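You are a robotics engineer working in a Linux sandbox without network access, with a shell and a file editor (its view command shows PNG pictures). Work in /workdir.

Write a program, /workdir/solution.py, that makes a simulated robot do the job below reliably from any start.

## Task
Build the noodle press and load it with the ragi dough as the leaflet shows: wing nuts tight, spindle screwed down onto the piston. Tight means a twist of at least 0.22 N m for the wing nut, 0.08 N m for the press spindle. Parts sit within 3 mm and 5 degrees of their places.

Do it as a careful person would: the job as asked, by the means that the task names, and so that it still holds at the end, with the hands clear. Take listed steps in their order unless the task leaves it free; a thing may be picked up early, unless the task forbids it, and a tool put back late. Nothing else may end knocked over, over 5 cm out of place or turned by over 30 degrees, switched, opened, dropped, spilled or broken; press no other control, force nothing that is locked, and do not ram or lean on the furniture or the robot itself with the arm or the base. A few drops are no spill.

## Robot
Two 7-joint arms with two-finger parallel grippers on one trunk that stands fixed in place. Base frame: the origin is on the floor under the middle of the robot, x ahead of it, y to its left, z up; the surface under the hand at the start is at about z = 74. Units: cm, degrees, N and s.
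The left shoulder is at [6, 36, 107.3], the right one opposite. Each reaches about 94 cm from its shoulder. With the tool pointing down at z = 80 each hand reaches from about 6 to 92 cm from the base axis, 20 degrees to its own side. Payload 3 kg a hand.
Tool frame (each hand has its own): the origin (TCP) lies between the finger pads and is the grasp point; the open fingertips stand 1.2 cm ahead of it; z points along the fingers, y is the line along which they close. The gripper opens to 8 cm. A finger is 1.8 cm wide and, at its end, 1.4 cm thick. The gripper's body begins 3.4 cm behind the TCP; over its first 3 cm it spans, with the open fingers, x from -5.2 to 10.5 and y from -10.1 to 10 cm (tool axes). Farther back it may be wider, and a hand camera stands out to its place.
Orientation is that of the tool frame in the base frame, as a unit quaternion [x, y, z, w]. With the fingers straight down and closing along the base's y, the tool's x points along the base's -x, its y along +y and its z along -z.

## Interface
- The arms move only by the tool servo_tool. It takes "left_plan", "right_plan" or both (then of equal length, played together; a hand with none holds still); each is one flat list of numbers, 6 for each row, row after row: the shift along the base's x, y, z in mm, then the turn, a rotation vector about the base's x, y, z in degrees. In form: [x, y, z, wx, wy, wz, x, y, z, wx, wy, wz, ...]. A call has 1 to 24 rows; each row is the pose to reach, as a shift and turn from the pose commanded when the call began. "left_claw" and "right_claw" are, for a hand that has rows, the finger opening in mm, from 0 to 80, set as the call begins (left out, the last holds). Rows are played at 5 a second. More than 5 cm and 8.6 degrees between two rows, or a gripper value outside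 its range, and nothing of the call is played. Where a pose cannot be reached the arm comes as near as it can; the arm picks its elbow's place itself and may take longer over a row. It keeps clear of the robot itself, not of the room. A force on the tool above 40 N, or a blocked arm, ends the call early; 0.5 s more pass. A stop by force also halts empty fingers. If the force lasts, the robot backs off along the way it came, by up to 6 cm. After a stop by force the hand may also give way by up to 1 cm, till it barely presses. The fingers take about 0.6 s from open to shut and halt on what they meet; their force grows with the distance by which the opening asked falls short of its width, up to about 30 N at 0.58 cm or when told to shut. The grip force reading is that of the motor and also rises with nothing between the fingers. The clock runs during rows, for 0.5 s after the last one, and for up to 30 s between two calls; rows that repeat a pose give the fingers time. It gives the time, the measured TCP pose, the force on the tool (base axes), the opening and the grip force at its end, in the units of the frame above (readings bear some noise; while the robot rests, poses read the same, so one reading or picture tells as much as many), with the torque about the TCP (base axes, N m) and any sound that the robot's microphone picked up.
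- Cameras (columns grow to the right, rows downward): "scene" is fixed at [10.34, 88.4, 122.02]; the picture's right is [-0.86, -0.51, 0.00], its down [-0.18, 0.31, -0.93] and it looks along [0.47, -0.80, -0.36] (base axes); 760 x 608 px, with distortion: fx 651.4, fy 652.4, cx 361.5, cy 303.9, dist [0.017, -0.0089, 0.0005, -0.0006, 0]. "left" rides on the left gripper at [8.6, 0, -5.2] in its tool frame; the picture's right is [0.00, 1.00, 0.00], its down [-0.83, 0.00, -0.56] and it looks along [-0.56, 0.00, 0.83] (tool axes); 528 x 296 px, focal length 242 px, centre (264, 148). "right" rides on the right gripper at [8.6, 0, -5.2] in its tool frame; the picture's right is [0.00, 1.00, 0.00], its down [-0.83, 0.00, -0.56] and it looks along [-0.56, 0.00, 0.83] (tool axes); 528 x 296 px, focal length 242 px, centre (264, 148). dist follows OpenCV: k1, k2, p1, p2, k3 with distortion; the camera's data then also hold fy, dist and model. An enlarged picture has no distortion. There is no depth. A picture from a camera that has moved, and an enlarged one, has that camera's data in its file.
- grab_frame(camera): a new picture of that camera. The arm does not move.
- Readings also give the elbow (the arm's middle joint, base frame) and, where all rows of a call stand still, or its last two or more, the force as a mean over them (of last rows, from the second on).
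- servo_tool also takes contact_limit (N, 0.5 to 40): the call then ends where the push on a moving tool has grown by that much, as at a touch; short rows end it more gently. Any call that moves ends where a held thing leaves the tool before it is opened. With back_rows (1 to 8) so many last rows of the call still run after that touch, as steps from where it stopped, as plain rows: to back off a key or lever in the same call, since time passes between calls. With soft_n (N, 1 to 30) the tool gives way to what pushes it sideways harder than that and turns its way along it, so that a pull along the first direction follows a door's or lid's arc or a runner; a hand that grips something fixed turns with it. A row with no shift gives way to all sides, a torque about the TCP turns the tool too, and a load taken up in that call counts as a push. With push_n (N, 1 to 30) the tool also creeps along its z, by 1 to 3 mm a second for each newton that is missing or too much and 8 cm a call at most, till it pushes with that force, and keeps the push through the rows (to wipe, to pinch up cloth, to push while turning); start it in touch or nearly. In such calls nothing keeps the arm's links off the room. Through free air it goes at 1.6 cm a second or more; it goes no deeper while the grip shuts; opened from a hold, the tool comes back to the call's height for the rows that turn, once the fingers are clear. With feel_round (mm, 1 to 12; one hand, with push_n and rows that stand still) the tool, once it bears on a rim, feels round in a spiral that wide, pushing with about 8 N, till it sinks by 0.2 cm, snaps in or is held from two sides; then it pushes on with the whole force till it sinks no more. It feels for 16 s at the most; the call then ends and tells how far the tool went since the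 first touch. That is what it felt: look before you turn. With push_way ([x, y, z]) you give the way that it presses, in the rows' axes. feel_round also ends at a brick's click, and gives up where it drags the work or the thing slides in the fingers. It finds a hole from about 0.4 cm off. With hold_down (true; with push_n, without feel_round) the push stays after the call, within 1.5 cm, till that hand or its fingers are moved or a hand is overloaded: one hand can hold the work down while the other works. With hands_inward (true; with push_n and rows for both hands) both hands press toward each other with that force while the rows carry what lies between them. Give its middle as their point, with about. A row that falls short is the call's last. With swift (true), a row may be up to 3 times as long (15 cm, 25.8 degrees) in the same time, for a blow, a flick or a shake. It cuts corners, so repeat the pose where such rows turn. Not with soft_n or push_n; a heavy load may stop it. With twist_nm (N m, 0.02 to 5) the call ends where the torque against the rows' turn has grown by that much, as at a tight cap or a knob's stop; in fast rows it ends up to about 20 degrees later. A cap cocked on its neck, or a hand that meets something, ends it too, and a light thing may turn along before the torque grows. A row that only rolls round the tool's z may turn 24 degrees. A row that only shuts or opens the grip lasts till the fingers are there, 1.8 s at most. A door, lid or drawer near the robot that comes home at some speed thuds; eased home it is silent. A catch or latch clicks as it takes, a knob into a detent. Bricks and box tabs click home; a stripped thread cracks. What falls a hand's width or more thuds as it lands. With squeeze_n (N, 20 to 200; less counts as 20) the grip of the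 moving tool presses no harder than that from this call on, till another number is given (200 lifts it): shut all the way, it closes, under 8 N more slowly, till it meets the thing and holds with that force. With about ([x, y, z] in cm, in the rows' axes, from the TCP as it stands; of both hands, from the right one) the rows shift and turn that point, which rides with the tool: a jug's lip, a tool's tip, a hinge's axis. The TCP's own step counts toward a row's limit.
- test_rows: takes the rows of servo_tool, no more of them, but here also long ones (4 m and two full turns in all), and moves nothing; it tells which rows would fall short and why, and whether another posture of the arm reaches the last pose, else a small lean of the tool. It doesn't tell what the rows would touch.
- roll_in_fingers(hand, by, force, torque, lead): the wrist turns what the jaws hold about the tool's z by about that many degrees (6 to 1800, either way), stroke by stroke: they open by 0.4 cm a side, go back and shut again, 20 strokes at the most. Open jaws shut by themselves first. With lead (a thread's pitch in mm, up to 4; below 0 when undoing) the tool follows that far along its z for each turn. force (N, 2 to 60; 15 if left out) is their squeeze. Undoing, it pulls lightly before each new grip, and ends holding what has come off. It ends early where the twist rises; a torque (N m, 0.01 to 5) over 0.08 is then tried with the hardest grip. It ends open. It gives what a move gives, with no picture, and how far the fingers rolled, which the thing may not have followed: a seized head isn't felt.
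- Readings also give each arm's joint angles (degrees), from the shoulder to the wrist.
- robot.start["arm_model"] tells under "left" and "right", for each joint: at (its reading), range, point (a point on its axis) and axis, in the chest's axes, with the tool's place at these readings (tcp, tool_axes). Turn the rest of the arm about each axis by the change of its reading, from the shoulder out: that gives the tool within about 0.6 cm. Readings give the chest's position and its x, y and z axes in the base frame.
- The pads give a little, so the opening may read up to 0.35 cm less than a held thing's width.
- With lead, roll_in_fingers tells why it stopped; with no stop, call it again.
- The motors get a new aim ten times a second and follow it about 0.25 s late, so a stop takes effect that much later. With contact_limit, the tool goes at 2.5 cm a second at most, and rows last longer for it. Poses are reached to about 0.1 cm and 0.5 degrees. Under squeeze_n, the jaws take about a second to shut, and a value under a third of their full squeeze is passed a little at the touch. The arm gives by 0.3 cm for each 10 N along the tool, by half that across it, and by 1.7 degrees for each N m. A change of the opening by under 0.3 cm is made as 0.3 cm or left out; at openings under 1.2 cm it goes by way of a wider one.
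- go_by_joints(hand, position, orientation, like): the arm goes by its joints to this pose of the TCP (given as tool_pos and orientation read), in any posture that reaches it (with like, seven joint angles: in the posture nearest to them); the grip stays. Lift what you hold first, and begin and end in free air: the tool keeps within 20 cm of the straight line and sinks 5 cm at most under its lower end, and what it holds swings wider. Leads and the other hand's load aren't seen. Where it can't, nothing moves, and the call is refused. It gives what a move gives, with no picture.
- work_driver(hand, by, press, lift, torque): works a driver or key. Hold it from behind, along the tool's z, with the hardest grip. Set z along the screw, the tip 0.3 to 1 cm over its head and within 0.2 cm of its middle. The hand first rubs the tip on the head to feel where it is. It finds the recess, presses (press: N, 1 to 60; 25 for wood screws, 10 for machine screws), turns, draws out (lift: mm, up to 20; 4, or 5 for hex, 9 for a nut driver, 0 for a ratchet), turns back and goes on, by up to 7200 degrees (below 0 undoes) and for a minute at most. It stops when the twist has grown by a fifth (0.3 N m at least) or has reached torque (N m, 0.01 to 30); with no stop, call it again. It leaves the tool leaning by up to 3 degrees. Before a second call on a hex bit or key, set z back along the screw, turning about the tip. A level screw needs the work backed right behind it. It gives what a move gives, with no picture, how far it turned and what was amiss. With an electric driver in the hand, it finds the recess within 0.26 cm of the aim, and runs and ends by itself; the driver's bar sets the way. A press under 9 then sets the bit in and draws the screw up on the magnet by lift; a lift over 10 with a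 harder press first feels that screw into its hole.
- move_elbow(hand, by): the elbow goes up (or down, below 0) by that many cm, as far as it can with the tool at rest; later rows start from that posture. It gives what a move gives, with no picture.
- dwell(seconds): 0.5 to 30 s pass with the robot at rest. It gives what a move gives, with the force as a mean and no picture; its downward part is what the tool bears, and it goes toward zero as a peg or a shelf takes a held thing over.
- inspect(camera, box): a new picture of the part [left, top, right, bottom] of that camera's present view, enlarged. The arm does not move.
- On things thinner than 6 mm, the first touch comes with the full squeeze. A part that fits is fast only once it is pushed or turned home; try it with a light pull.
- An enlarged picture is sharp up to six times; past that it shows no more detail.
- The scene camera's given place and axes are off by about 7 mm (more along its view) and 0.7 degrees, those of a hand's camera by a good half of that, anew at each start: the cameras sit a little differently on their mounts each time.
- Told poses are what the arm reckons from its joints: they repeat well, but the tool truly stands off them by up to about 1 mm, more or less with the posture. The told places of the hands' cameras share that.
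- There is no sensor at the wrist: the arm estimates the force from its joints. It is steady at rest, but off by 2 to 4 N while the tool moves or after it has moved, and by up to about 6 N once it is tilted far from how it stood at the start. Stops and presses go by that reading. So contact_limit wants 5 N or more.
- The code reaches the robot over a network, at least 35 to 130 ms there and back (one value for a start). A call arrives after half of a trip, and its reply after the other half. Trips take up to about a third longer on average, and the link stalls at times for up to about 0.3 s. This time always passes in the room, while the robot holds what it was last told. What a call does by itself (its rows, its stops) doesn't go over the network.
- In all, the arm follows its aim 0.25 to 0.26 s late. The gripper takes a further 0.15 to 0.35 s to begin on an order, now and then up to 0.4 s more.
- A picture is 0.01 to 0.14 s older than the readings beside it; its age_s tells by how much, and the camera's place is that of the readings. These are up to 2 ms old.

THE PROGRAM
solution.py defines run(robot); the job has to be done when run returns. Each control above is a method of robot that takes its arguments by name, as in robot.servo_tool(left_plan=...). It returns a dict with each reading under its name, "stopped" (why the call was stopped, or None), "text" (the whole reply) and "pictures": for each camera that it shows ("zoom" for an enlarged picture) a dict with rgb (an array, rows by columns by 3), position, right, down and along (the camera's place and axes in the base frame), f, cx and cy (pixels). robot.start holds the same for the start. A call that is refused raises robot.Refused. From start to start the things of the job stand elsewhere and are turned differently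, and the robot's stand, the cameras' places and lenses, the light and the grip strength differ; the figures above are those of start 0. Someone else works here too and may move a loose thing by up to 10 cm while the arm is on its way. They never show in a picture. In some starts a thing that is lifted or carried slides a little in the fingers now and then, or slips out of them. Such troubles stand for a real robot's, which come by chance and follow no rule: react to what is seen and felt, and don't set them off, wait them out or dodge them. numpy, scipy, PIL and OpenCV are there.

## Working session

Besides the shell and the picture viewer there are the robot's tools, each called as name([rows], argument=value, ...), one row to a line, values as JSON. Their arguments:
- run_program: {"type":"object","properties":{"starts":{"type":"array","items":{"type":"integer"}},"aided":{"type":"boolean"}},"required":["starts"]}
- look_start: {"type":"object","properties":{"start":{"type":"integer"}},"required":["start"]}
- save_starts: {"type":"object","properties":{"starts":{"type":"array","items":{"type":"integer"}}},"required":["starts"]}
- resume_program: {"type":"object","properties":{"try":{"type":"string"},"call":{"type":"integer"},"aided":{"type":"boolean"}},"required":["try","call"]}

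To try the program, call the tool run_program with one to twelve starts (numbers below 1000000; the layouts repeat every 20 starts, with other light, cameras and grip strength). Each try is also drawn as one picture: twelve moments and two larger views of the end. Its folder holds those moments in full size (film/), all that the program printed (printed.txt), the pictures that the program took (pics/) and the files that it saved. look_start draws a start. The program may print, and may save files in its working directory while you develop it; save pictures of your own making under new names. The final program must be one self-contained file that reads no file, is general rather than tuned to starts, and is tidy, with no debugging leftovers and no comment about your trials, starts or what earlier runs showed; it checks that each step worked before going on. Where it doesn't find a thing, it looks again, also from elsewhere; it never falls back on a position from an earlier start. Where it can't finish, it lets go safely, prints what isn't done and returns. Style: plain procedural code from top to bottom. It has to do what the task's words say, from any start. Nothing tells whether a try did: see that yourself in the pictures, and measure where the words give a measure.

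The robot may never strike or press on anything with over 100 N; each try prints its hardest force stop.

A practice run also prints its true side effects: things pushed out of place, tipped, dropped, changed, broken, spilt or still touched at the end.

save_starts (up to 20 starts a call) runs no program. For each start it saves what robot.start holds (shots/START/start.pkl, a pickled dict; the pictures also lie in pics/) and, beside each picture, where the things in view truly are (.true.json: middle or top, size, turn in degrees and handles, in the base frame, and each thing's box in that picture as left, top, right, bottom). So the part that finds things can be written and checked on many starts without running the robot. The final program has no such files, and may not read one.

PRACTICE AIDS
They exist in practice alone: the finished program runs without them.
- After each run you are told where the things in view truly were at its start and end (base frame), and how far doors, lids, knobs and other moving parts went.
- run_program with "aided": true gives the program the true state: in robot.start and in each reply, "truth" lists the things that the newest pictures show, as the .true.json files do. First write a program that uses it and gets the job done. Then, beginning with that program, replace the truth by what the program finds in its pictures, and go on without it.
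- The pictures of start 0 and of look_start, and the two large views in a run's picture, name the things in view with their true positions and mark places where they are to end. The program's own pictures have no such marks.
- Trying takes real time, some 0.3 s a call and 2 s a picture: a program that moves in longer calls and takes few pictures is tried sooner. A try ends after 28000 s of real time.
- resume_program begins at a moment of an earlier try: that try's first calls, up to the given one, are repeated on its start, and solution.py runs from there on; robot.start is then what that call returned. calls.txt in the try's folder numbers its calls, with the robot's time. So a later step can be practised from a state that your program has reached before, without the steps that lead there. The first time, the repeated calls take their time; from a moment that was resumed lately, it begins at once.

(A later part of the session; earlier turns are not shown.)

```bash
cd /workdir && cut -c1-260 runs/057_start100/trace.txt; grep -n "def play" -A32 src/e_move.py; sed -n 305,345p src/h_steps.py
```

```text
[4 1554] start [0.27, 0.27, 0.27, 0.27] p [61.61  4.48 95.89] rv [ -0.12   0.   -43.18] F [0.6, -1.5, 1.9] Tz 0.27 gap 1.91 29.3
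[4 1554] [('head plate', [63.2, 4.6, 89.3], 0, [88.3, 90.3]), ('ragi dough', [61.6, 4.6, 82.9], 0, [81.4, 84.5]), ('brass piston', [61.5, 4.6, 86.1], 0, [84.5, 87.7])]
[5 1554] [('head plate', [63.2, 4.6, 89.3], 0, [88.3, 90.3]), ('ragi dough', [61.6, 4.6, 82.9], 0, [81.4, 84.5]), ('brass piston', [61.5, 4.6, 86.1], 0, [84.5, 87.7])]
[10 1560] open [0.28, 0.28, 0.29, 0.28] p [61.61  4.48 95.89] rv [ -0.12   0.   -43.18] F [0.6, -1.5, 1.8] Tz 0.28 gap 3.81 0.1
[15 1567] shut [0.28, 0.28, 0.28, 0.28] p [61.61  4.48 95.89] rv [ -0.12   0.   -43.18] F [0.7, -1.4, 1.9] Tz 0.28 gap 1.91 28.8
[20 1572] turn 0 [0.09, 0.09, 0.09, 0.09] p [61.61  4.48 95.89] rv [ -0.12   0.   -47.28] F [-0.5, -0.8, 1.7] Tz 0.09 gap 1.91 28.7
[25 1577] turn 1 [0.07, 0.08, 0.08, 0.09] p [61.61  4.48 95.88] rv [ -0.12   0.   -51.34] F [-1.2, -2.4, 0.0] Tz 0.09 gap 1.91 29.1
[30 1582] turn 2 [0.09, 0.09, 0.1, 0.1] p [61.61  4.48 95.88] rv [ -0.12   0.   -55.13] F [-1.0, -0.6, -1.0] Tz 0.1 gap 1.91 29.1
[35 1588] turn 3 [0.04, 0.04, 0.05, 0.05] p [61.61  4.48 95.87] rv [ -0.12   0.   -59.33] F [0.5, 0.4, -0.9] Tz 0.05 gap 1.91 29.0
[40 1593] turn 4 [0.01, 0.0, 0.0, 0.0] p [61.61  4.48 95.86] rv [ -0.12   0.   -63.34] F [0.1, -0.1, 0.9] Tz 0.0 gap 1.91 29.2
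[45 1598] turn 5 [0.0, 0.0, 0.0, 0.0] p [61.61  4.48 95.86] rv [  0.     0.   -67.32] F [0.1, -1.9, 2.0] Tz 0.0 gap 1.91 29.2
[50 1603] turn 6 [0.08, 0.09, 0.09, 0.09] p [61.61  4.48 95.85] rv [  0.    0.  -71.2] F [-0.2, -0.2, 2.0] Tz 0.09 gap 1.91 29.3
[55 1608] turn 7 [0.05, 0.05, 0.07, 0.06] p [61.6   4.48 95.85] rv [  0.     0.   -75.05] F [0.0, -1.7, 2.0] Tz 0.06 gap 1.91 28.5
[60 1614] turn 8 [0.04, 0.04, 0.04, 0.04] p [61.6   4.48 95.84] rv [  0.    0.  -79.2] F [0.2, -2.5, 1.5] Tz 0.04 gap 1.91 29.5
[65 1619] turn 9 [0.15, 0.14, 0.14, 0.15] p [61.6   4.48 95.84] rv [  0.     0.   -83.11] F [0.3, -0.4, 0.9] Tz 0.15 gap 1.91 29.1
[70 1624] turn 10 [0.07, 0.07, 0.07, 0.07] p [61.62  4.46 95.82] rv [  0.     0.   -87.25] F [0.0, 0.0, 4.1] Tz 0.07 gap 1.91 29.1
[75 1629] turn 11 [0.07, 0.06, 0.07, 0.07] p [61.62  4.46 95.82] rv [ -0.    -0.   -91.13] F [-0.6, -2.7, 3.4] Tz 0.07 gap 1.91 29.0
[80 1635] turn 12 [0.12, 0.11, 0.11, 0.12] p [61.62  4.46 95.81] rv [ -0.    -0.   -95.43] F [0.4, -2.4, 2.7] Tz 0.12 gap 1.91 28.9
[85 1640] turn 13 [0.06, 0.06, 0.06, 0.06] p [61.62  4.46 95.8 ] rv [ -0.    -0.   -99.08] F [0.3, -1.3, 4.4] Tz 0.06 gap 1.91 29.3
[86 1640] [('head plate', [63.2, 4.6, 89.3], -85.0, 0, [88.3, 90.3]), ('ragi dough', [61.6, 4.6, 82.9], -78.0, 0, [81.4, 84.5]), ('brass piston', [61.5, 4.6, 86.1], -162.0, 0, [84.5, 87.7])]
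57:def play(hand, poses, opening=None, **options):
58-    """Sends a hand through poses in one call. Gives why it was stopped, or None."""
59-    start = aim(hand)
60-    if opening is not None:
61-        options[hand + "_claw"] = float(np.clip(10 * opening, 0, 80))
62-    stopped = command("servo_tool", **plan_of(hand, poses), **options).get("stopped")
63-    state["aim"][hand] = nearest_on([start, *poses], tool(hand)) if stopped else poses[-1]
64-    if stopped and "row's line" not in stopped:
65-        state["aim"][hand] = None
66-    return stopped
67-
68-
69-def wrist_turn(hand, pose):
70-    """How far the last joint stands from the middle of its range, roughly, with the tool at this pose."""
71-    return wrap(heading(pose[:3, 1]) - 90 - heading(pose[:3, 3] - SHOULDERS[hand]) + 45 * SIDE[hand])
72-
73-
74-def path(hand, start, end, step=4.0, angle=7.5, least=1):
75-    """Poses along a straight line, turning the way round that the wrist allows."""
76-    sweep = heading(end[:3, 3] - SHOULDERS[hand]) - heading(start[:3, 3] - SHOULDERS[hand])
77-    yaw = wrist_turn(hand, end) - wrist_turn(hand, start) + sweep
78-    rest = rotation_vector(inverse(start) @ turn(z=-yaw) @ end)
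79-    offset = end[:3, 3] - start[:3, 3]
80-    count = int(np.ceil(max(least, np.linalg.norm(offset) / step, np.hypot(yaw, np.linalg.norm(rest)) / angle)))
81-    spin = shift(*-start[:3, 3]) @ start
82-    return [shift(*(start[:3, 3] + offset * t)) @ turn(z=yaw * t) @ spin @ turn(*(rest * t))
83-            for t in np.arange(1, count + 1) / count]
84-
85-
86-def path_through(hand, targets, step, angle=7.5):
87-    poses = [aim(hand)]
88-    for target in targets:
89-        poses += path(hand, poses[-1], target, step, angle)
    """Frees a hand of the part that it still holds: at a free spot if it can, else on what is under it."""
    thing = state["held"]
    shorts = {0, SIDEWAYS[thing["kind"]][2], 90} if thing["kind"] in SIDEWAYS else {0}
    for _ in range(6):
        now = tool(hand) @ state["grip"]
        lies = [stood(now, short) for short in sorted(shorts, key=lambda short: abs(short - lean(now)))]
        ends = (resting_place(hand, thing, state["grip"], lie, state["width"])
                for lie in lies if fits_table(thing["kind"], state["grip"], lie, state["width"]))
        end = next((end for end in ends if end is not None), None)
        if end is None:
            break
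        if confirmed(hand, end):
            set_down(hand, end)
        if not state["held"]:
            return
    lower(hand, shift(z=state["table"] + 1.3 - aim(hand)[2, 3]) @ aim(hand), 0.6, (6,))
    thing["pose"] = tool(hand) @ state["grip"]
    let_go(hand, state["width"] + PLAY, 5)


# ---------------------------------------------------------------- putting parts into the press

def standing():
    """The shapes and poses of the press as far as it is built, as they hide what is behind them."""
    return [(BARREL_WALL if thing["kind"] == "barrel" else SHAPES[thing["kind"]], thing["pose"])
            for thing in state["things"] if "place" in thing]


def note_press(pose):
    """Takes the base, and all that is built on it, to stand at this pose."""
    level = shift(*pose[:2, 3], the("base")["pose"][2, 3]) @ turn(z=heading(pose[:3, 0]))
    for thing in state["things"]:
        if "place" in thing:
            thing["pose"] = level @ thing["place"]


def search_press(pictures, guess, sweep):
    """Fits the press, as far as it is built, from a guess that is a little off and turned by up to sweep."""
    built = [thing for thing in state["things"] if "place" in thing and thing["kind"] not in (*FILLING, *THREADS)]
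    form = shape(*(placed(solid, thing["place"]) for thing in built for solid in SHAPES[thing["kind"]]["solids"]))
    nudges = np.array([(x, y, 0) for x, y in product(np.linspace(-0.6, 0.6, 9), repeat=2)])
```

```bash
cd /workdir && for r in 053_start63 054_start74 054_start75 054_start77 054_start76 054_start78; do echo "== $r"; grep -n "saved s12" runs/$r/trace.txt; awk '/===== 13/{f=1} /===== 14/{f=0} f' runs/$r/trace.txt | grep -E "held|press|err|down|stuck|wiggle|seated" | tail -7 | cut -c1-250; done; grep -n "ENTRY\b.*=\|LOWEST.*=\|^STEPS" -A4 src/b_shapes.py src/a_head.py | head -50; grep -n "head plate" src/b_shapes.py
```

```text
== 053_start63
208:[469 665] saved s12 at call 469
[485 687] held wing nut   0.00   0.00  -0.02 rv [0.75 0.59 0.49] 0.84 gap 4.08 TRUE err [-9.83 16.66  6.89] in tool [-10.07  16.71   7.78] tilt 90/89.0
[488 692] held wing nut   0.00   0.06   0.03 rv [-0.77 -0.24  0.05] 0.84 gap 4.08 TRUE err [-1.8  16.75  3.27] in tool [-2.04 16.87  4.19] tilt 90/18.6
[506 721] held wing nut   0.00   0.05  -0.02 rv [ 0.25 -1.4   0.49] 0.81 gap 1.68 TRUE err [16.93 -1.75  0.22] in tool [16.87 -1.69  0.6 ] tilt 90/1.5
[508 722] held wing nut   0.00   0.01   0.02 rv [-0.98 -0.07  0.69] 0.85 gap 1.68 TRUE err [16.89 -1.78  3.23] in tool [16.84 -1.69  3.63] tilt 90/1.8
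[512 730] held wing nut   0.00  -0.05  -0.05 rv [-0.22  0.2  -0.88] 0.87 gap 1.68 TRUE err [ -4.46 -11.05  17.69] in tool [ -4.51 -11.01  18.04] tilt 90/0.5
[514 730] press  -0.07   0.01   0.02 rv [ 0.    0.   -0.31] 0.83
[515 732] err [0.03 0.11 0.4 ] [ 0.36 -0.05 -0.08]
== 054_start74
216:[478 668] saved s12 at call 478
[514 728] held wing nut   0.00  -0.01  -0.03 rv [-0.22  0.22  0.16] 0.83 gap 4.05 TRUE err [ 0.13  0.03 -0.05] in tool [-0.11  0.01  0.83] tilt 90/88.9
[517 733] held wing nut   0.00  -0.05   0.10 rv [-0.05 -0.2  -0.73] 0.82 gap 4.05 TRUE err [ 0.17  0.11 -0.11] in tool [-0.07  0.04  0.88] tilt 17/18.8
[533 756] held wing nut   0.00  -0.01  -0.01 rv [-1.22 -0.53  0.56] 0.92 gap 1.63 TRUE err [ 0.06  0.06 -0.  ] in tool [0.03 0.09 0.45] tilt 0/1.3
[535 757] held wing nut   0.00  -0.01   0.01 rv [ 0.4  -0.32  0.18] 0.86 gap 1.63 TRUE err [ 0.06  0.06 -0.04] in tool [0.03 0.08 0.42] tilt 0/1.2
[539 766] held wing nut   0.00   0.04  -0.07 rv [ 0.51  0.03 -0.48] 0.90 gap 1.63 TRUE err [-0.11 -0.03  0.06] in tool [-0.14  0.02  0.46] tilt 1/0.5
[541 766] press   0.00   0.04   0.02 rv [-0.    0.01 -0.21] 0.82
[542 768] err [-0.04 -0.01  0.42] [-0.11  0.07 -0.18]
== 054_start75
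270:[595 815] saved s12 at call 595
[630 864] held wing nut   0.00  -0.02  -0.04 rv [ 0.4  -0.04  0.23] 0.93 gap 1.66 TRUE err [ 0.03 -0.09  0.03] in tool [ 0.02 -0.07  0.47] tilt 0/1.1
[631 868] STOP stopped in row 15 (left hand): the held thing left the tool; the commanded pose is now the measured 
[656 901] held wing nut   0.00   0.04  -0.04 rv [-0.06 -1.01  0.39] 0.89 gap 1.66 TRUE err [ 0.1  -0.03 -0.01] in tool [0.15 0.01 0.46] tilt 0/1.1
[658 902] held wing nut   0.00  -0.03  -0.01 rv [-0.16 -0.68 -0.37] 0.91 gap 1.66 TRUE err [0.05 0.01 0.05] in tool [0.1  0.02 0.5 ] tilt 0/1.8
[661 907] held wing nut   0.00  -0.01   0.06 rv [0.36 0.57 0.09] 0.87 gap 1.66 TRUE err [ 0.08  0.05 -0.01] in tool [0.14 0.05 0.5 ] tilt 2/0.4
[663 907] press   0.00   0.01   0.01 rv [-0.01  0.01  0.34] 0.79
[664 908] err [ 0.02 -0.03  0.43] [ 0.03 -0.29  0.15]
== 054_start77
223:[472 643] saved s12 at call 472
[486 660] held wing nut   0.00  -0.00  -0.02 rv [-0.21  0.74 -0.58] 0.83 gap 4.03 TRUE err [ 0.1   0.04 -0.06] in tool [-0.16  0.03  0.87] tilt 90/88.6
[489 664] held wing nut   0.00  -0.01   0.12 rv [ 0.89  0.23 -1.08] 0.77 gap 4.03 TRUE err [ 0.16  0.04 -0.2 ] in tool [-0.09  0.01  0.85] tilt 17/17.9
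[505 686] held wing nut   0.01   0.03  -0.07 rv [-0.89 -1.    0.21] 0.91 gap 1.65 TRUE err [-0.06 -0.02  0.06] in tool [-0.08  0.02  0.48] tilt 0/1.4
[507 687] held wing nut   0.00   0.00  -0.04 rv [ 0.42  0.12 -0.01] 0.89 gap 1.65 TRUE err [-0.09  0.    0.08] in tool [-0.1   0.04  0.46] tilt 0/1.0
[510 693] held wing nut   0.00   0.02   0.00 rv [-0.35  0.28  0.29] 0.89 gap 1.65 TRUE err [-0.03 -0.08  0.11] in tool [-0.04 -0.02  0.49] tilt 1/0.7
[512 693] press  -0.06   0.04   0.02 rv [-0.    0.01 -0.14] 0.79
[513 694] err [-0.07  0.02  0.42] [-0.08  0.1   0.03]
== 054_start76
209:[458 616] saved s12 at call 458
[474 638] held wing nut   0.00   0.03   0.04 rv [ 0.13 -0.55  0.33] 0.92 gap 4.05 TRUE err [-0.2   0.05  0.16] in tool [-0.46 -0.01  1.05] tilt 90/89.0
[478 647] held wing nut   0.00   0.12  -0.04 rv [ 0.11  1.02 -0.51] 0.95 gap 4.05 TRUE err [-0.24 -0.06  0.18] in tool [-0.48 -0.    1.04] tilt 10/10.1
[497 676] held wing nut   0.00   0.05  -0.01 rv [ 0.33 -1.33 -0.95] 0.87 gap 1.68 TRUE err [ 0.05 -0.08  0.  ] in tool [ 0.02 -0.02  0.34] tilt 0/1.4
[499 677] held wing nut   0.00   0.00  -0.04 rv [-0.81 -0.69  0.22] 0.95 gap 1.68 TRUE err [ 0.15 -0.03  0.09] in tool [0.12 0.03 0.39] tilt 0/2.1
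[503 686] held wing nut   0.00  -0.12   0.03 rv [ 0.82  0.62 -0.43] 0.90 gap 1.68 TRUE err [0.06 0.08 0.03] in tool [0.04 0.02 0.37] tilt 2/0.7
[505 686] press   0.01   0.02   0.01 rv [ 0.    0.   -0.14] 0.84
[506 687] err [-0.06  0.03  0.3 ] [-0.07  0.03  0.13]
== 054_start78
248:[527 768] saved s12 at call 527
[543 791] held wing nut   0.00  -0.01  -0.06 rv [ 0.24 -1.48  0.8 ] 0.86 gap 4.08 TRUE err [ 16.99 -10.56  -3.53] in tool [ 16.75 -10.49  -2.71] tilt 90/88.1
[547 800] held wing nut   0.00  -0.10   0.13 rv [0.29 0.36 0.09] 0.83 gap 4.08 TRUE err [-17.38   4.66 -15.05] in tool [-17.61   4.63 -14.1 ] tilt 90/19.1
[563 823] held wing nut   0.00   0.02  -0.00 rv [-0.05 -0.56 -0.11] 0.90 gap 1.67 TRUE err [ -5.46 -22.26   0.19] in tool [ -5.51 -22.2    0.65] tilt 90/0.6
[565 825] held wing nut   0.00  -0.02  -0.02 rv [-0.41 -0.15  0.16] 0.90 gap 1.67 TRUE err [ -5.43 -22.23   3.18] in tool [ -5.48 -22.19   3.62] tilt 90/0.9
[569 832] held wing nut   0.00   0.03  -0.05 rv [0.19 0.08 0.85] 0.88 gap 1.67 TRUE err [-14.3  -16.88  17.75] in tool [-14.35 -16.81  18.14] tilt 90/0.5
[571 832] press  -0.02  -0.14  -0.05 rv [-0.01  0.02 -0.19] 0.85
[572 834] err [0.02 0.   0.39] [ 0.43 -0.18 -0.09]
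src/b_shapes.py:113:STEPS = [
src/b_shapes.py-114-    ("dish", shift(z=BASE_TOP)),
src/b_shapes.py-115-    *[("leg", rod @ shift(z=BASE_TOP)) for rod in RODS],
src/b_shapes.py-116-    ("cradle", shift(z=CRADLE)),
src/b_shapes.py-117-    ("barrel", shift(z=BARREL)),
--
src/b_shapes.py:128:ENTRY = {"dish": 2.2, "barrel": CRADLE + PLATE, "spindle": HEAD + 2.0, **dict.fromkeys(FILLING, MOUTH),
src/b_shapes.py-129-         **dict.fromkeys(("leg", "cradle", "sleeve", "head plate", "wing nut"), ROD_TOP)}
src/b_shapes.py:130:LOWEST = {**dict.fromkeys(("leg", "cradle"), ROD_TOP - 3.0), **dict.fromkeys(FILLING, MOUTH + 1.35)}
src/b_shapes.py-131-
src/b_shapes.py-132-WING = [(0.6, 0.35), (0.9, 0.35), (1.42, 0.48), (1.98, 1.3), (2.07, 1.55), (1.97, 2.05), (1.68, 2.19),
src/b_shapes.py-133-        (1.18, 1.97), (0.6, 0.96)]
src/b_shapes.py-134-
122:    ("head plate", shift(z=HEAD)),
129:         **dict.fromkeys(("leg", "cradle", "sleeve", "head plate", "wing nut"), ROD_TOP)}
150:    "head plate": shape(drum(2.6, 0, PLATE), drum(1.7, PLATE, 2.0, hole=0.73), *three_arms(2.0)),
```

```bash
cd /workdir && grep -h "tighten" runs/054_start7[0-4]/trace.txt | cut -c1-140 | head -70; sed -n 1,56p src/e_move.py; sed -n 86,260p src/e_move.py
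```

```text
[617 898] tighten [-0.26, -0.3, -0.32] wanted 0.37 yaw 34
[621 902] tighten [-0.03, -0.16, -0.05] wanted 0.37 yaw 31
[625 905] tighten [0.27, 0.24, 0.2] wanted 0.37 yaw 29
[629 909] tighten [0.6, 0.5, 0.17] wanted 0.37 yaw 26
[633 913] tighten [0.59, 0.5, 0.39] wanted 0.37 yaw 24
[759 1118] tighten [-0.15, -0.13, 0.12] wanted 0.54 yaw 32
[763 1121] tighten [0.33, 0.4, 0.3] wanted 0.54 yaw 30
[767 1125] tighten [0.82, 0.58, 0.43] wanted 0.54 yaw 27
[771 1129] tighten [0.66, 0.29, 0.63] wanted 0.54 yaw 25
[775 1133] tighten [0.67, 0.48, 0.42] wanted 0.54 yaw 22
[779 1137] tighten [0.77, 0.33, 0.72] wanted 0.54 yaw 20
[783 1141] tighten [0.86, 0.55, 0.62] wanted 0.54 yaw 17
[906 1338] tighten [-0.13, -0.11, -0.06] wanted 0.49 yaw 36
[910 1342] tighten [-0.07, -0.08, -0.05] wanted 0.49 yaw 34
[914 1346] tighten [0.03, 0.02, 0.06] wanted 0.49 yaw 31
[918 1349] tighten [0.48, 0.5, 0.24] wanted 0.49 yaw 29
[922 1353] tighten [0.43, 0.67, 0.36] wanted 0.49 yaw 26
[926 1357] tighten [0.67, 0.67, 0.66] wanted 0.49 yaw 24
[1003 1481] tighten [-0.02, -0.01, 0.0] wanted 0.25 yaw -75
[1007 1485] tighten [0.39, 0.38, 0.37] wanted 0.25 yaw -78
[666 930] tighten [0.02, 0.09, 0.06] wanted 0.47 yaw 36
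[670 934] tighten [0.23, 0.37, 0.35] wanted 0.47 yaw 34
[674 938] tighten [0.54, 0.57, 0.48] wanted 0.47 yaw 31
[797 1142] tighten [-0.03, -0.14, -0.2] wanted 0.49 yaw 35
[801 1145] tighten [0.01, -0.01, 0.11] wanted 0.49 yaw 33
[805 1149] tighten [0.4, 0.32, 0.42] wanted 0.49 yaw 30
[809 1153] tighten [0.66, 0.46, 0.44] wanted 0.49 yaw 28
[813 1157] tighten [0.75, 0.5, 0.54] wanted 0.49 yaw 25
[957 1404] tighten [-0.15, -0.14, -0.12] wanted 0.55 yaw 35
[961 1408] tighten [0.21, 0.18, 0.16] wanted 0.55 yaw 33
[965 1412] tighten [0.44, 0.34, 0.27] wanted 0.55 yaw 30
[969 1416] tighten [0.63, 0.4, 0.52] wanted 0.55 yaw 28
[973 1420] tighten [0.37, 0.47, 0.32] wanted 0.55 yaw 25
[977 1424] tighten [0.6, 0.47, 0.47] wanted 0.55 yaw 23
[981 1428] tighten [0.77, 0.61, 0.63] wanted 0.55 yaw 20
[1075 1583] tighten [0.14, 0.15, 0.15] wanted 0.55 yaw 69
[1079 1587] tighten [0.68, 0.67, 0.66] wanted 0.55 yaw 67
[588 842] tighten [0.05, -0.02, 0.07] wanted 0.49 yaw 40
[592 846] tighten [0.4, 0.28, 0.38] wanted 0.49 yaw 37
[596 850] tighten [0.5, 0.49, 0.4] wanted 0.49 yaw 35
[600 854] tighten [0.5, 0.43, 0.34] wanted 0.49 yaw 32
[604 858] tighten [0.5, 0.43, 0.4] wanted 0.49 yaw 30
[608 862] tighten [0.59, 0.42, 0.45] wanted 0.49 yaw 27
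[612 866] tighten [0.55, 0.48, 0.46] wanted 0.49 yaw 25
[616 870] tighten [0.62, 0.64, 0.59] wanted 0.49 yaw 22
[758 1102] tighten [-0.05, -0.02, -0.1] wanted 0.56 yaw 35
[762 1106] tighten [0.35, 0.4, 0.27] wanted 0.56 yaw 33
[766 1110] tighten [0.52, 0.45, 0.33] wanted 0.56 yaw 30
[770 1114] tighten [0.48, 0.44, 0.38] wanted 0.56 yaw 28
[774 1118] tighten [0.53, 0.42, 0.4] wanted 0.56 yaw 25
[778 1122] tighten [0.59, 0.51, 0.41] wanted 0.56 yaw 23
[782 1126] tighten [0.6, 0.52, 0.5] wanted 0.56 yaw 20
[786 1130] tighten [0.72, 0.61, 0.51] wanted 0.56 yaw 18
[790 1134] tighten [0.61, 0.54, 0.45] wanted 0.56 yaw 15
[794 1138] tighten [0.7, 0.58, 0.49] wanted 0.56 yaw 13
[798 1142] tighten [0.85, 0.76, 0.74] wanted 0.56 yaw 10
[952 1399] tighten [-0.2, -0.08, -0.11] wanted 0.62 yaw 33
[956 1403] tighten [0.3, 0.19, 0.23] wanted 0.62 yaw 31
[960 1407] tighten [0.38, 0.44, 0.39] wanted 0.62 yaw 28
[964 1411] tighten [0.46, 0.42, 0.49] wanted 0.62 yaw 26
[968 1415] tighten [0.57, 0.44, 0.4] wanted 0.62 yaw 23
[972 1419] tighten [0.5, 0.49, 0.42] wanted 0.62 yaw 21
[976 1423] tighten [0.55, 0.49, 0.43] wanted 0.62 yaw 18
[980 1427] tighten [0.7, 0.59, 0.55] wanted 0.62 yaw 16
[984 1431] tighten [0.72, 0.68, 0.68] wanted 0.62 yaw 13
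[1059 1553] tighten [0.08, 0.07, 0.09] wanted 0.43 yaw -76
[1063 1557] tighten [0.78, 0.76, 0.77] wanted 0.43 yaw -79
[636 976] tighten [0.01, 0.02, -0.02] wanted 0.46 yaw 33
[640 980] tighten [0.34, 0.25, 0.19] wanted 0.46 yaw 30
[644 984] tighten [0.44, 0.39, 0.23] wanted 0.46 yaw 28
# ---------------------------------------------------------------- moving and looking

SHOULDERS = {"left": np.array([6, 36, 107.3]), "right": np.array([6, -36, 107.3])}
SIDE = {"left": 1, "right": -1}
CAMERA = shift(8.6, 0, -5.2) @ turn(y=-34.26) @ turn(z=90)
TRAVEL = 22.0
HIGH = 35.0


def command(name, **arguments):
    reply = getattr(state["robot"], name)(**arguments)
    state["reading"] = {**state["reading"], **reply}
    return reply


def tool(hand):
    pose = shift(*state["reading"][hand + "_tool_pos"])
    pose[:3, :3] = Rotation.from_quat(state["reading"][hand + "_orientation"]).as_matrix()
    return pose


def gap(hand):
    return state["reading"][hand + "_finger_gap"]


def tips(hand):
    return np.vstack([solid["corners"] for solid in fingers(gap(hand))])


def differs(a, b, length, angle):
    return np.linalg.norm(a[:3, 3] - b[:3, 3]) > length or np.linalg.norm(rotation_vector(inverse(a) @ b)) > angle


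def aim(hand):
    """The pose that the arm was last sent to, from which rows count."""
    sent = state["aim"].get(hand)
    return tool(hand) if sent is None or differs(sent, tool(hand), 0.5, 2.5) else sent


def nearest_on(poses, pose):
    """The pose on the way through some poses that comes nearest to a given one."""
    way = [shift(*(b - a)[:3, 3] * t) @ a @ turn(*rotation_vector(inverse(a) @ b) * t)
           for a, b in zip(poses, poses[1:]) for t in np.linspace(0, 1, 21)]
    return min(way, key=lambda other: np.linalg.norm((other - pose)[:3] * [10, 10, 10, 1]))


def plan_of(hand, poses):
    """Poses as rows for the robot. A turn of over half a circle goes on the same way round."""
    start, rows = aim(hand), [np.zeros(6)]
    for pose in poses:
        short = rotation_vector(pose @ inverse(start))
        angles = min(short, short - 360 * unit(short), key=lambda vector: np.linalg.norm(vector - rows[-1][3:]))
        rows.append(np.r_[10 * (pose[:3, 3] - start[:3, 3]), angles])
    return {hand + "_plan": [round(float(value), 3) for value in np.ravel(rows[1:])]}


def path_through(hand, targets, step, angle=7.5):
    poses = [aim(hand)]
    for target in targets:
        poses += path(hand, poses[-1], target, step, angle)
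    return poses[1:]


def move(hand, *targets, step=4.0, opening=None, **options):
    """Moves a hand along straight lines through the targets. Gives why it was stopped, or None."""
    poses = path_through(hand, [*targets, targets[-1]], step)
    for begin in range(0, len(poses), 22):
        rows = poses[begin:begin + 22]
        if differs(aim(hand), rows[0], 4.8, 8.4):
            rows[:1] = path(hand, aim(hand), rows[0], step=4.5, angle=8.2)
        stopped = play(hand, rows, opening, **options) if len(rows) <= 24 else "out of reach"
        if stopped:
            return stopped
    return "out of reach" if differs(tool(hand), targets[-1], 0.8, 4) else None


def raised(pose, height):
    """The pose, moved straight up to at least this height over the table."""
    return shift(z=max(0.0, state["table"] + height - pose[2, 3])) @ pose


def clear_height(pose, points, margin, floor):
    """The height over the table at which the tool has these points of its own clear above all that is near them."""
    cloud, points = state["cloud"], apply(pose, points)
    middle = (points.min(0) + points.max(0))[:2] / 2
    near = np.linalg.norm(cloud[:, :2] - middle, axis=1) < np.linalg.norm(points[:, :2] - middle, axis=1).max() + margin
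    return (cloud[near, 2] - state["table"] + 1.7).max(initial=floor) + pose[2, 3] - points[:, 2].min()


def outside(places):
    """How far level places lie outside the part of the table on which things were seen."""
    return (places @ state["room"][:, :2].T + state["room"][:, 2]).max(-1)


def way_round(hand, start, end, radius):
    """Level places from one pose to another that keep a load of this radius over bare table where they can."""
    ends = np.array([start[:2, 3], end[:2, 3]])
    low, high = ends.min(0) - 26, ends.max(0) + 26
    grid = np.stack(np.meshgrid(*(np.arange(a, b + 2, 2.0) for a, b in zip(low, high)), indexing="ij"), -1)
    reach = np.linalg.norm(grid - SHOULDERS[hand][:2], axis=2)
    toll = (np.clip(radius + 3 - cKDTree(state["cloud"][:, :2]).query(grid)[0], 0, 4)
            + 3 * np.clip(radius + 12 - np.linalg.norm(grid - the("base")["pose"][:2, 3], axis=2), 0, None)
            + np.maximum(0, outside(grid) + 4) ** 2 / 2
            + 20 * np.maximum(0, np.maximum(29 - reach, reach - 73)))
    cell, goal = (tuple(np.round((point - low) / 2).astype(int)) for point in ends)
    steps = 2 * np.hypot(*np.mgrid[-1:2, -1:2])
    total = np.full(toll.shape, np.inf)
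    total[goal] = 0
    for _ in range(2 * sum(toll.shape)):
        total = np.minimum(total, grey_erosion(total, structure=-steps, mode="constant", cval=np.inf) + toll)
    total, places = np.pad(total, 1, constant_values=np.inf), [ends[0]]
    while cell != goal:
        around = total[cell[0]:cell[0] + 3, cell[1]:cell[1] + 3] + np.where(steps, steps, np.inf)
        cell = tuple(np.add(cell, np.unravel_index(around.argmin(), (3, 3))) - 1)
        places.append(grid[cell])
    return uniform_filter1d(np.array([*places, ends[1]]), 3, axis=0, mode="nearest")


def swing(hand, target):
    """Goes by the joints to high over a target. This puts the elbow on top and unwinds the shoulder."""
    move(hand, raised(aim(hand), HIGH))
    offset = (target[:3, 3] - SHOULDERS[hand])[:2]
    reach = float(np.clip(np.linalg.norm(offset), 32, 66))
    place = (*SHOULDERS[hand][:2] + reach * unit(offset), state["table"] + HIGH + 2)
    pose = pointing_down(place, heading(target[:3, 1]) - 90)
    posture = [-SIDE[hand] * heading(offset), 1.9 * (reach - 55), 0, 120, 0, 65, SIDE[hand] * wrist_turn(hand, pose) - 45]
    try:
        command("go_by_joints", hand=hand, position=pose[:3, 3].tolist(), like=posture,
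                orientation=Rotation.from_matrix(pose[:3, :3]).as_quat().tolist())
        state["aim"][hand] = None
    except state["robot"].Refused:
        trace('REFUSED swing',hand,desc(aim(hand)),desc(pose),__import__('sys').exc_info()[1]) #D
        move(hand, pose)


def park(hand):
    pose = pointing_down((28, 60 * SIDE[hand], state["table"] + HIGH), 20 * SIDE[hand])
    if differs(tool(hand), pose, 4, 10):
        swing(hand, pose)


def approach(hand, target):
    """Makes this the working hand, with the other one out of its way, and swings it near a far target if it is empty."""
    if state["working"] != hand:
        park(HANDS[hand == "left"])
        state["working"] = hand
    wound = abs(state["reading"][hand + "_joint angles"][2]) > 25
    if not state["held"] and (wound or distance(tool(hand), target) > 22):
        swing(hand, target)


def low_way(hand, target, load):
    """Tool poses that take a load toward a target round other things, and no higher than it takes to clear them."""
    start, solids = aim(hand), HAND_BODY + fingers(gap(hand))
    places = way_round(hand, start, target, np.linalg.norm(apply(start, load)[:, :2] - start[:2, 3], axis=1).max())
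    poses = [start, *path(hand, start, target, least=len(places))]
    along = [np.interp(np.linspace(0, 1, len(poses)), np.linspace(0, 1, len(places)), line) for line in places.T]
    places = np.c_[*along, [state["table"]] * len(poses)]
    poses = [shift(*(place - pose[:3, 3])) @ pose for place, pose in zip(places, poses)]
    heights = [clear_height(pose, np.vstack([tips(hand), load]), 2, 2.6) for pose in poses]
    before, after = (max(0.3, clearance(hand, pose, solids, state["cloud"]) - 0.2) for pose in (start, target))
    for i, pose in enumerate(poses):
        margin = min(1.5, before + 0.15 * i, after + 0.15 * (len(poses) - 1 - i))
        while heights[i] < TRAVEL and clearance(hand, shift(z=heights[i]) @ pose, solids, state["cloud"]) < margin:
            heights[i] += 1.5
    return [shift(z=height) @ pose for pose, height in zip(poses, maximum_filter1d(heights, 3))]


def high_way(hand, target):
    """Tool poses that take an empty hand straight toward a target, above all that is on the way."""
    poses = [aim(hand), *path(hand, aim(hand), target)]
    height = max(max(clear_height(pose, tips(hand), 2, 9.5), clear_height(pose, HAND_CORNERS, 1 + lean(pose) / 5, 9.5))
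                 for pose in poses) if state["things"] else HIGH
    return [raised(pose, height) for pose in poses]


def travel(hand, target, opening=None, load=None):
    """Goes up, across and down to a pose. Gives why it stopped, or None."""
    approach(hand, target)
    state["cloud"] = cloud_of([thing for thing in state["things"] if thing is not state["held"]])
    poses = high_way(hand, target) if load is None else low_way(hand, target, load)
    if load is not None: trace('way',' '.join('%.0f'%(p[2,3]-state['table']) for p in poses)) #D
    stopped = move(hand, *poses, step=4.2 if load is None else 3.0, opening=opening)
    if abs(state["reading"][hand + "_joint angles"][2]) > 45: trace('elbow',state["reading"][hand + "_joint angles"],state["reading"][hand + "_elbow"],arm_joints(hand, aim(hand))[1]) #D
    return move(hand, target, step=3.0) if stopped in (None, "out of reach") else stopped


def set_fingers(hand, opening):
    """Opens or shuts the fingers, and goes on with it if a stop has halted them."""
    for _ in range(3):
        if not play(hand, [aim(hand)] * 3, opening):
            break


def photograph(hand, point=None, size=None):
    """A picture from a hand's camera: all of its view, or enlarged to this size round a point."""
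    if point is None:
        raw = command("grab_frame", camera=hand)["pictures"][hand]
    else:
        lens = state["lens"][hand]
        local = apply(inverse(tool(hand) @ CAMERA @ state["mount"][hand]), point)
        whole = np.array(lens["rgb"].shape[1::-1])
        half = whole / 2 * np.clip(size * lens["f"] / max(local[2], 1) / whole[1], 1 / 6, 1)
        middle = np.clip([lens["cx"], lens["cy"]] + lens["f"] * local[:2] / max(local[2], 1), half, whole - half)
        corners = [int(round(value)) for value in (*(middle - half), *(middle + half))]
        raw = command("inspect", camera=hand, box=corners)["pictures"]["zoom"]
    picture = prepared(raw, hand)
    picture["blockers"] = [({"solids": fingers(gap(hand), 0.15), "middle": np.zeros(3), "radius": 9}, tool(hand))]
    return picture


def viewpoint(point, away, yaw, slant):
    """The tool pose from which its camera looks at a point from this far away, slanted from the vertical."""
    pose = pointing_down((0, 0, 0), yaw, 34.26 - slant) @ CAMERA
    return shift(*(np.asarray(point) - pose[:3, 3] - away * pose[:3, 2])) @ pose @ inverse(CAMERA)


# ---------------------------------------------------------------- keeping clear

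def arm_joints(hand, pose):
    """Where the wrist and the elbow will be, roughly, with the tool at this pose."""
    shoulder, back = SHOULDERS[hand], pose[:3, 3] - 20.7 * pose[:3, 2]
    wrist = back
    for _ in range(2):
        line = wrist - shoulder
        length = np.linalg.norm(line)
        along = (length ** 2 + 32.7 ** 2 - 39.3 ** 2) / (2 * length)
        above = np.sqrt(max(0, 32.7 ** 2 - along ** 2))
        elbow = shoulder + along * unit(line) + above * unit(np.cross(line, np.cross(UP, line)))
        wrist = back + 8.8 * unit(np.cross(pose[:3, 2], np.cross(elbow - back, pose[:3, 2])))
    return wrist, elbow
```

```bash
cd /workdir && for r in 053_start63 054_start74 054_start75 054_start77 054_start76 054_start78; do echo "== $r"; grep -n "saved s11" runs/$r/trace.txt; awk '/===== 12/{f=1} /===== 13/{f=0} f' runs/$r/trace.txt | grep -E "held|press|err|down|stuck|wiggle|seated" | tail -6 | cut -c1-220; done; sed -n 95,160p src/b_shapes.py; cat dev/x22.py
```

```text
== 053_start63
190:[437 616] saved s11 at call 437
[461 648] stuck -1.31 p [46.18  8.9  90.85] rv [ -0.69   0.34 -12.97] F [2.5, -1.1, 2.3] Tz 0.43 gap 3.32 30.1
[462 652] wiggle 0.06 0.00 p [46.18  8.9  90.85] rv [ -0.69   0.23 -12.97] F [1.8, -1.2, 2.6] Tz 0.43 gap 3.32 29.8
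[463 656] wiggle 0.12 0.00 p [46.18  8.9  90.85] rv [ -0.57   0.34 -12.97] F [2.3, -1.1, 2.9] Tz 0.4 gap 3.32 30.6
[464 659] wiggle 0.20 -0.07 p [46.15  8.89 90.78] rv [ -0.57   0.23 -12.74] F [3.3, -2.7, -0.4] Tz 0.34 gap 3.32 30.4
[466 661] down 0.22 p [46.17  8.89 90.75] rv [ -0.8    0.34 -12.86] F [2.3, -0.8, 1.9] Tz 0.34 gap 3.32 29.7
[469 665] seated head plate   0.03   0.00   0.13 rv [-2.01  1.29 -0.44] 0.92
== 054_start74
202:[449 628] saved s11 at call 449
[465 648] held head plate   0.02  -0.01   0.00 rv [-0.05 -0.05 -0.11] 0.92 gap 3.29 TRUE err [ 0.05 -2.97 -0.  ] in tool [-0.8  -1.46  1.11] tilt 0/0.1
[469 657] held head plate   0.01  -0.04  -0.01 rv [-0.07  0.17 -0.06] 0.91 gap 3.29 TRUE err [-0.03 -2.93  0.  ] in tool [-0.86 -1.46  1.11] tilt 0/0.3
[471 657] press   0.03  -0.02  -0.01 rv [0.   0.01 0.28] 0.77
[472 659] err [-0.11  0.03  0.41] [-0.29 -0.07 -0.23]
[475 664] down 0.17 p [59.33  1.3  90.62] rv [  0.24  -0.6  -61.49] F [3.5, -2.2, 0.4] Tz -0.13 gap 3.29 44.1
[478 668] seated head plate  -0.01  -0.05   0.11 rv [1.87 1.   0.4 ] 0.90
== 054_start75
251:[564 768] saved s11 at call 564
[585 798] err [-0.03  0.21  0.47] [-0.21  0.36 -0.15]
[587 801] stuck -0.21 p [53.54 19.59 91.87] rv [ -0.92  -0.35 -20.73] F [2.3, -0.5, -4.0] Tz -0.01 gap 3.22 24.9
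[588 805] wiggle 0.06 -0.04 p [53.57 19.61 91.83] rv [ -0.92  -0.12 -20.39] F [2.9, -0.4, 1.1] Tz 0.17 gap 3.22 24.4
[589 808] wiggle 0.12 -0.32 p [53.57 19.53 91.55] rv [ -0.58  -0.35 -19.92] F [4.3, -4.5, -4.8] Tz 0.34 gap 3.22 24.5
[592 813] down -0.01 p [53.56 19.53 90.44] rv [ -0.69  -0.23 -20.04] F [-0.3, 1.0, -1.8] Tz 0.17 gap 3.22 24.2
[595 815] seated head plate   0.11   0.10  -0.02 rv [0.09 0.23 0.27] 0.89
== 054_start77
209:[445 607] saved s11 at call 445
[459 624] held head plate   0.02   0.00   0.01 rv [ 0.06  0.13 -0.01] 0.85 gap 3.37 TRUE err [ 3.05 -0.02 -0.07] in tool [1.58 0.87 1.1 ] tilt 0/0.4
[463 633] held head plate   0.02  -0.05  -0.05 rv [-0.1  -0.1  -0.35] 0.87 gap 3.37 TRUE err [ 2.99 -0.01 -0.02] in tool [1.54 0.83 1.1 ] tilt 1/0.4
[465 633] press   0.00  -0.06  -0.01 rv [-0.01  0.01  0.18] 0.76
[466 635] err [-0.05  0.08  0.35] [ 0.17 -0.47  0.3 ]
[469 640] down 0.14 p [59.88 14.34 90.59] rv [  1.04  -0.81 -26.71] F [-2.0, 0.5, 1.2] Tz 0.2 gap 3.37 41.8
[472 643] seated head plate   0.03   0.07   0.13 rv [ 0.04 -1.54  0.39] 0.89
== 054_start76
196:[432 582] saved s11 at call 432
[446 597] held head plate   0.03  -0.07   0.01 rv [-0.14 -0.45 -0.04] 0.89 gap 3.38 TRUE err [ 2.75 -1.36 -0.06] in tool [1.92 0.02 1.04] tilt 0/0.2
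[450 606] held head plate   0.01   0.11  -0.05 rv [-0.24 -0.12 -0.04] 0.91 gap 3.38 TRUE err [ 2.7  -1.46  0.02] in tool [1.88 0.03 1.06] tilt 0/0.4
[452 606] press  -0.07   0.00  -0.00 rv [-0.01  0.01  0.43] 0.74
[453 610] err [-0.   -0.05  0.36] [ 0.42 -0.14 -0.44]
[455 613] down 0.00 p [52.68 18.04 90.41] rv [  0.6    0.12 -60.41] F [1.1, -0.2, -2.9] Tz 0.15 gap 3.38 19.8
[458 616] seated head plate   0.08  -0.04  -0.00 rv [ 0.21  0.1  -0.05] 0.90
== 054_start78
213:[477 680] saved s11 at call 477
[518 751] err [-0.04 -0.02  0.62] [-0.34 -0.08  0.07]
[520 755] stuck -1.19 p [48.74  8.35 90.89] rv [  0.59  -1.07 -53.74] F [-2.3, 1.9, 5.1] Tz 0.03 gap 3.24 21.4
[521 759] wiggle 0.06 0.01 p [48.73  8.37 90.9 ] rv [  0.36  -1.07 -53.9 ] F [-0.3, 1.5, 3.8] Tz -0.01 gap 3.24 21.0
[522 763] wiggle 0.12 -0.22 p [48.77  8.4  90.67] rv [  0.    -0.83 -53.9 ] F [1.0, -0.5, -3.9] Tz -0.03 gap 3.24 20.5
[524 765] down 0.04 p [48.77  8.42 90.49] rv [  0.    -0.83 -53.74] F [0.3, -0.6, -3.3] Tz 0.06 gap 3.24 21.2
[527 768] seated head plate   0.02   0.01  -0.04 rv [ 0.19  0.09 -0.13] 0.91


ROD_CIRCLE = 6.8
ROD_TOP = 15.92
BASE_TOP = 1.74
LEG = 5.5
SLEEVE = 6.2
PLATE = 0.8
FLANGE = 1.15
SPINDLE_BAR = 7.55
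SOCKET = 0.8
RODS = [turn(z=a) @ shift(ROD_CIRCLE) for a in (0, 120, 240)]
CRADLE = BASE_TOP + LEG
BARREL = CRADLE + PLATE - FLANGE
MOUTH = BARREL + 6.0
HEAD = CRADLE + PLATE + SLEEVE

# The steps of the leaflet: each part and its place in the frame of the press base.
STEPS = [
    ("dish", shift(z=BASE_TOP)),
    *[("leg", rod @ shift(z=BASE_TOP)) for rod in RODS],
    ("cradle", shift(z=CRADLE)),
    ("barrel", shift(z=BARREL)),
    ("die", shift(z=BARREL + 0.3)),
    ("dough", shift(z=BARREL + 0.55)),
    ("piston", shift(z=BARREL + 3.6)),
    *[("sleeve", rod @ shift(z=CRADLE + PLATE)) for rod in RODS],
    ("head plate", shift(z=HEAD)),
    *[("wing nut", rod @ shift(z=HEAD + PLATE)) for rod in RODS],
    ("spindle", shift(z=BARREL + 6.8)),
]
FILLING = ("die", "dough", "piston")
# The height at which each part first meets the press, and the lowest to which the tool can follow it.
ENTRY = {"dish": 2.2, "barrel": CRADLE + PLATE, "spindle": HEAD + 2.0, **dict.fromkeys(FILLING, MOUTH),
         **dict.fromkeys(("leg", "cradle", "sleeve", "head plate", "wing nut"), ROD_TOP)}
LOWEST = {**dict.fromkeys(("leg", "cradle"), ROD_TOP - 3.0), **dict.fromkeys(FILLING, MOUTH + 1.35)}

WING = [(0.6, 0.35), (0.9, 0.35), (1.42, 0.48), (1.98, 1.3), (2.07, 1.55), (1.97, 2.05), (1.68, 2.19),
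        (1.18, 1.97), (0.6, 0.96)]

DISC = shape(lathe((8.77, -0.04), (8.77, 1.47), (8.57, BASE_TOP), creases=()), drum(4.6, BASE_TOP, 2.18, hole=4.34))
POSTS = shape(*[lathe((0.4, BASE_TOP), (0.4, ROD_TOP - 1.05), (0.4, ROD_TOP - 0.17), (0.3, ROD_TOP),
                      at=rod, creases=(1, -1), spacing=0.25) for rod in RODS])
LEAFLET = shift(z=0.2) @ turn(y=27.5)
HANDLE = shape(drum(0.67, -4.0, 4.0, at=shift(z=SPINDLE_BAR) @ turn(y=90)))
SHAPES = {
    "base": shape(*DISC["solids"], *POSTS["solids"]),
    "leg": shape(drum(1.15, 0, LEG, hole=0.44)),
    "dish": shape(lathe((3.85, 0), (4.98, 2.37), hole=4.68)),
    "cradle": shape(drum(4.0, 0, PLATE, hole=2.81), *three_arms(3.5)),
    "barrel": shape(drum(2.73, 0, 6.0, hole=2.55), drum(3.21, FLANGE, 1.56)),
    "die": shape(drum(2.36, 0.07, 1.15, hole=2.21)),
    "dough": shape(lathe((1.7, 0), (1.92, 0.3), (1.92, 2.77), (1.65, 3.1), creases=())),
    "piston": shape(drum(2.34, 0.1, 0.92), drum(0.78, 0.92, 3.14)),
    "sleeve": shape(drum(0.9, 0, SLEEVE, hole=0.44)),
    "head plate": shape(drum(2.6, 0, PLATE), drum(1.7, PLATE, 2.0, hole=0.73), *three_arms(2.0)),
    "wing nut": shape(drum(0.88, 0, 1.12, hole=0.4),
                      *[slab(WING, -0.15, 0.15, at=turn(z=a) @ turn(x=90)) for a in (0, 180)]),
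    "spindle": shape(drum(0.7, 0, 6.6, creases=()), drum(0.98, 6.6, 8.4), *HANDLE["solids"]),
    "saucer": shape(lathe((2.6, 0), (4.2, 0.7))),
    "pad": shape(drum(3.9, 0, 1.4)),
    "block": shape(drum(3.15, 0, 4.05, hole=0.8)),
    "leaflet": shape(box((0, 0.3), (-21, 21), (0, 29.7), at=LEAFLET, spacing=0.6)),
}
SPINDLE_CORE = shape(drum(0.54, -0.15, 6.6, creases=()), *SHAPES["spindle"]["solids"][1:])
PINCHED_DOUGH = shape(solid_of(circle(1.92) * [1, 0.94], [(0, 0.89), (0.3, 1), (2.77, 1), (3.1, 0.86)], creases=()))
def run(robot):
    restore(robot,'/workdir/runs/047_start30/s07.pkl'); state['reading']={**state['reading'],**robot.start}; state['aim']={}; state['beyond']=[]
    for t in state['things']: t.setdefault('missed',[])
    p=the('piston'); L=the('leaflet')['pose']
    trace('true',desc(p['pose']))
    p['pose']=shift(*apply(L,[0.9,0,0])[:2],state['table'])@RESTS['piston'][1][0]
    trace('RESULT',install(*STEPS[8]))
    withdraw()
```

```bash
cd /workdir && for r in runs/05[0-4]_start*; do [ -f $r/trace.txt ] || continue; awk '/===== 12/{f=1} /===== 13/{f=0} f' $r/trace.txt | grep -E " down |seated" | cut -c1-75 | awk -v r=$r '{printf "%s | ", $0} END{print r}'; done | cut -c1-260
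```

```text
runs/050_start30
runs/051_start30
runs/052_start30
[540 780] down -0.00 p [61.57  4.35 90.41] rv [  0.     0.59 -48.01] F [-3. | [543 784] seated head plate  -0.00   0.00  -0.03 rv [ 0.12  0.22 -0.34] 0.8 | runs/053_start60
[521 770] down 0.06 p [58.49  9.7  90.62] rv [-0.23 -0.23 29.55] F [0.2, 1. | [524 773] seated head plate  -0.01  -0.02  -0.01 rv [-0.14 -0.06 -0.35] 0.8 | runs/053_start61
[498 727] down 0.13 p [52.49 19.87 90.61] rv [  0.35  -0.12 -17.02] F [3.6, | [501 731] seated head plate   0.07   0.08  -0.02 rv [0.07 0.09 0.48] 0.93 | runs/053_start62
[466 661] down 0.22 p [46.17  8.89 90.75] rv [ -0.8    0.34 -12.86] F [2.3, | [469 665] seated head plate   0.03   0.00   0.13 rv [-2.01  1.29 -0.44] 0.9 | runs/053_start63
[484 663] down 0.02 p [48.17 24.92 90.45] rv [  0.    -0.23 -14.93] F [-1.8 | [487 666] seated head plate   0.06  -0.01  -0.09 rv [0.09 0.09 0.25] 0.93 | runs/053_start64
runs/053_start65
[603 856] down 0.03 p [46.73 19.68 90.56] rv [ 0.   -1.15 -5.96] F [-2.3, - | [606 858] seated head plate   0.05   0.09  -0.04 rv [-0.07 -0.04 -0.2 ] 0.9 | runs/053_start66
[568 822] down -0.04 p [65.56 15.68 90.44] rv [ 0.23  0.11 16.55] F [0.9, 3 | [571 825] seated head plate  -0.01   0.01  -0.03 rv [ 0.13  0.12 -0.19] 0.9 | runs/053_start67
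[570 824] down -0.01 p [67.17 14.37 90.43] rv [ -0.12  -0.69 -25.18] F [0.5 | [573 827] seated head plate  -0.02   0.04  -0.02 rv [ 0.1  -0.   -0.42] 0.8 | runs/053_start68
[534 782] down 0.26 p [46.34  7.38 90.76] rv [  0.23  -0.46 -16.21] F [-0.8 | [537 785] seated head plate   0.03   0.08  -0.03 rv [0.04 0.04 0.08] 0.93 | runs/053_start69
runs/054_start65
[486 677] down -0.03 p [61.26  4.75 90.4 ] rv [ -0.35  -0.83 -47.18] F [-1. | [489 680] seated head plate  -0.05   0.02  -0.03 rv [0.08 0.1  1.37] 0.90 | runs/054_start70
[544 732] down 0.02 p [62.94 25.09 90.49] rv [-0.12 -0.47 44.77] F [-1.4, - | [547 735] seated head plate   0.04   0.08  -0.02 rv [-0.3   0.15 -0.04] 0.9 | runs/054_start71
[461 637] down 0.03 p [47.23 16.23 90.52] rv [ -0.35  -0.23 -39.77] F [-0.5 | [464 639] seated head plate   0.09  -0.01  -0.07 rv [0.22 0.01 0.11] 0.90 | runs/054_start72
[505 746] down 0.10 p [56.22 16.11 90.67] rv [  0.58  -1.27 -17.83] F [2.6, | [508 750] seated head plate   0.02   0.05  -0.05 rv [-0.1  -0.01  0.01] 0.9 | runs/054_start73
[475 664] down 0.17 p [59.33  1.3  90.62] rv [  0.24  -0.6  -61.49] F [3.5, | [478 668] seated head plate  -0.01  -0.05   0.11 rv [1.87 1.   0.4 ] 0.90 | runs/054_start74
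[592 813] down -0.01 p [53.56 19.53 90.44] rv [ -0.69  -0.23 -20.04] F [-0. | [595 815] seated head plate   0.11   0.10  -0.02 rv [0.09 0.23 0.27] 0.89 | runs/054_start75
[455 613] down 0.00 p [52.68 18.04 90.41] rv [  0.6    0.12 -60.41] F [1.1, | [458 616] seated head plate   0.08  -0.04  -0.00 rv [ 0.21  0.1  -0.05] 0.9 | runs/054_start76
[469 640] down 0.14 p [59.88 14.34 90.59] rv [  1.04  -0.81 -26.71] F [-2.0 | [472 643] seated head plate   0.03   0.07   0.13 rv [ 0.04 -1.54  0.39] 0.8 | runs/054_start77
[524 765] down 0.04 p [48.77  8.42 90.49] rv [  0.    -0.83 -53.74] F [0.3, | [527 768] seated head plate   0.02   0.01  -0.04 rv [ 0.19  0.09 -0.13] 0.9 | runs/054_start78
runs/054_start79
```

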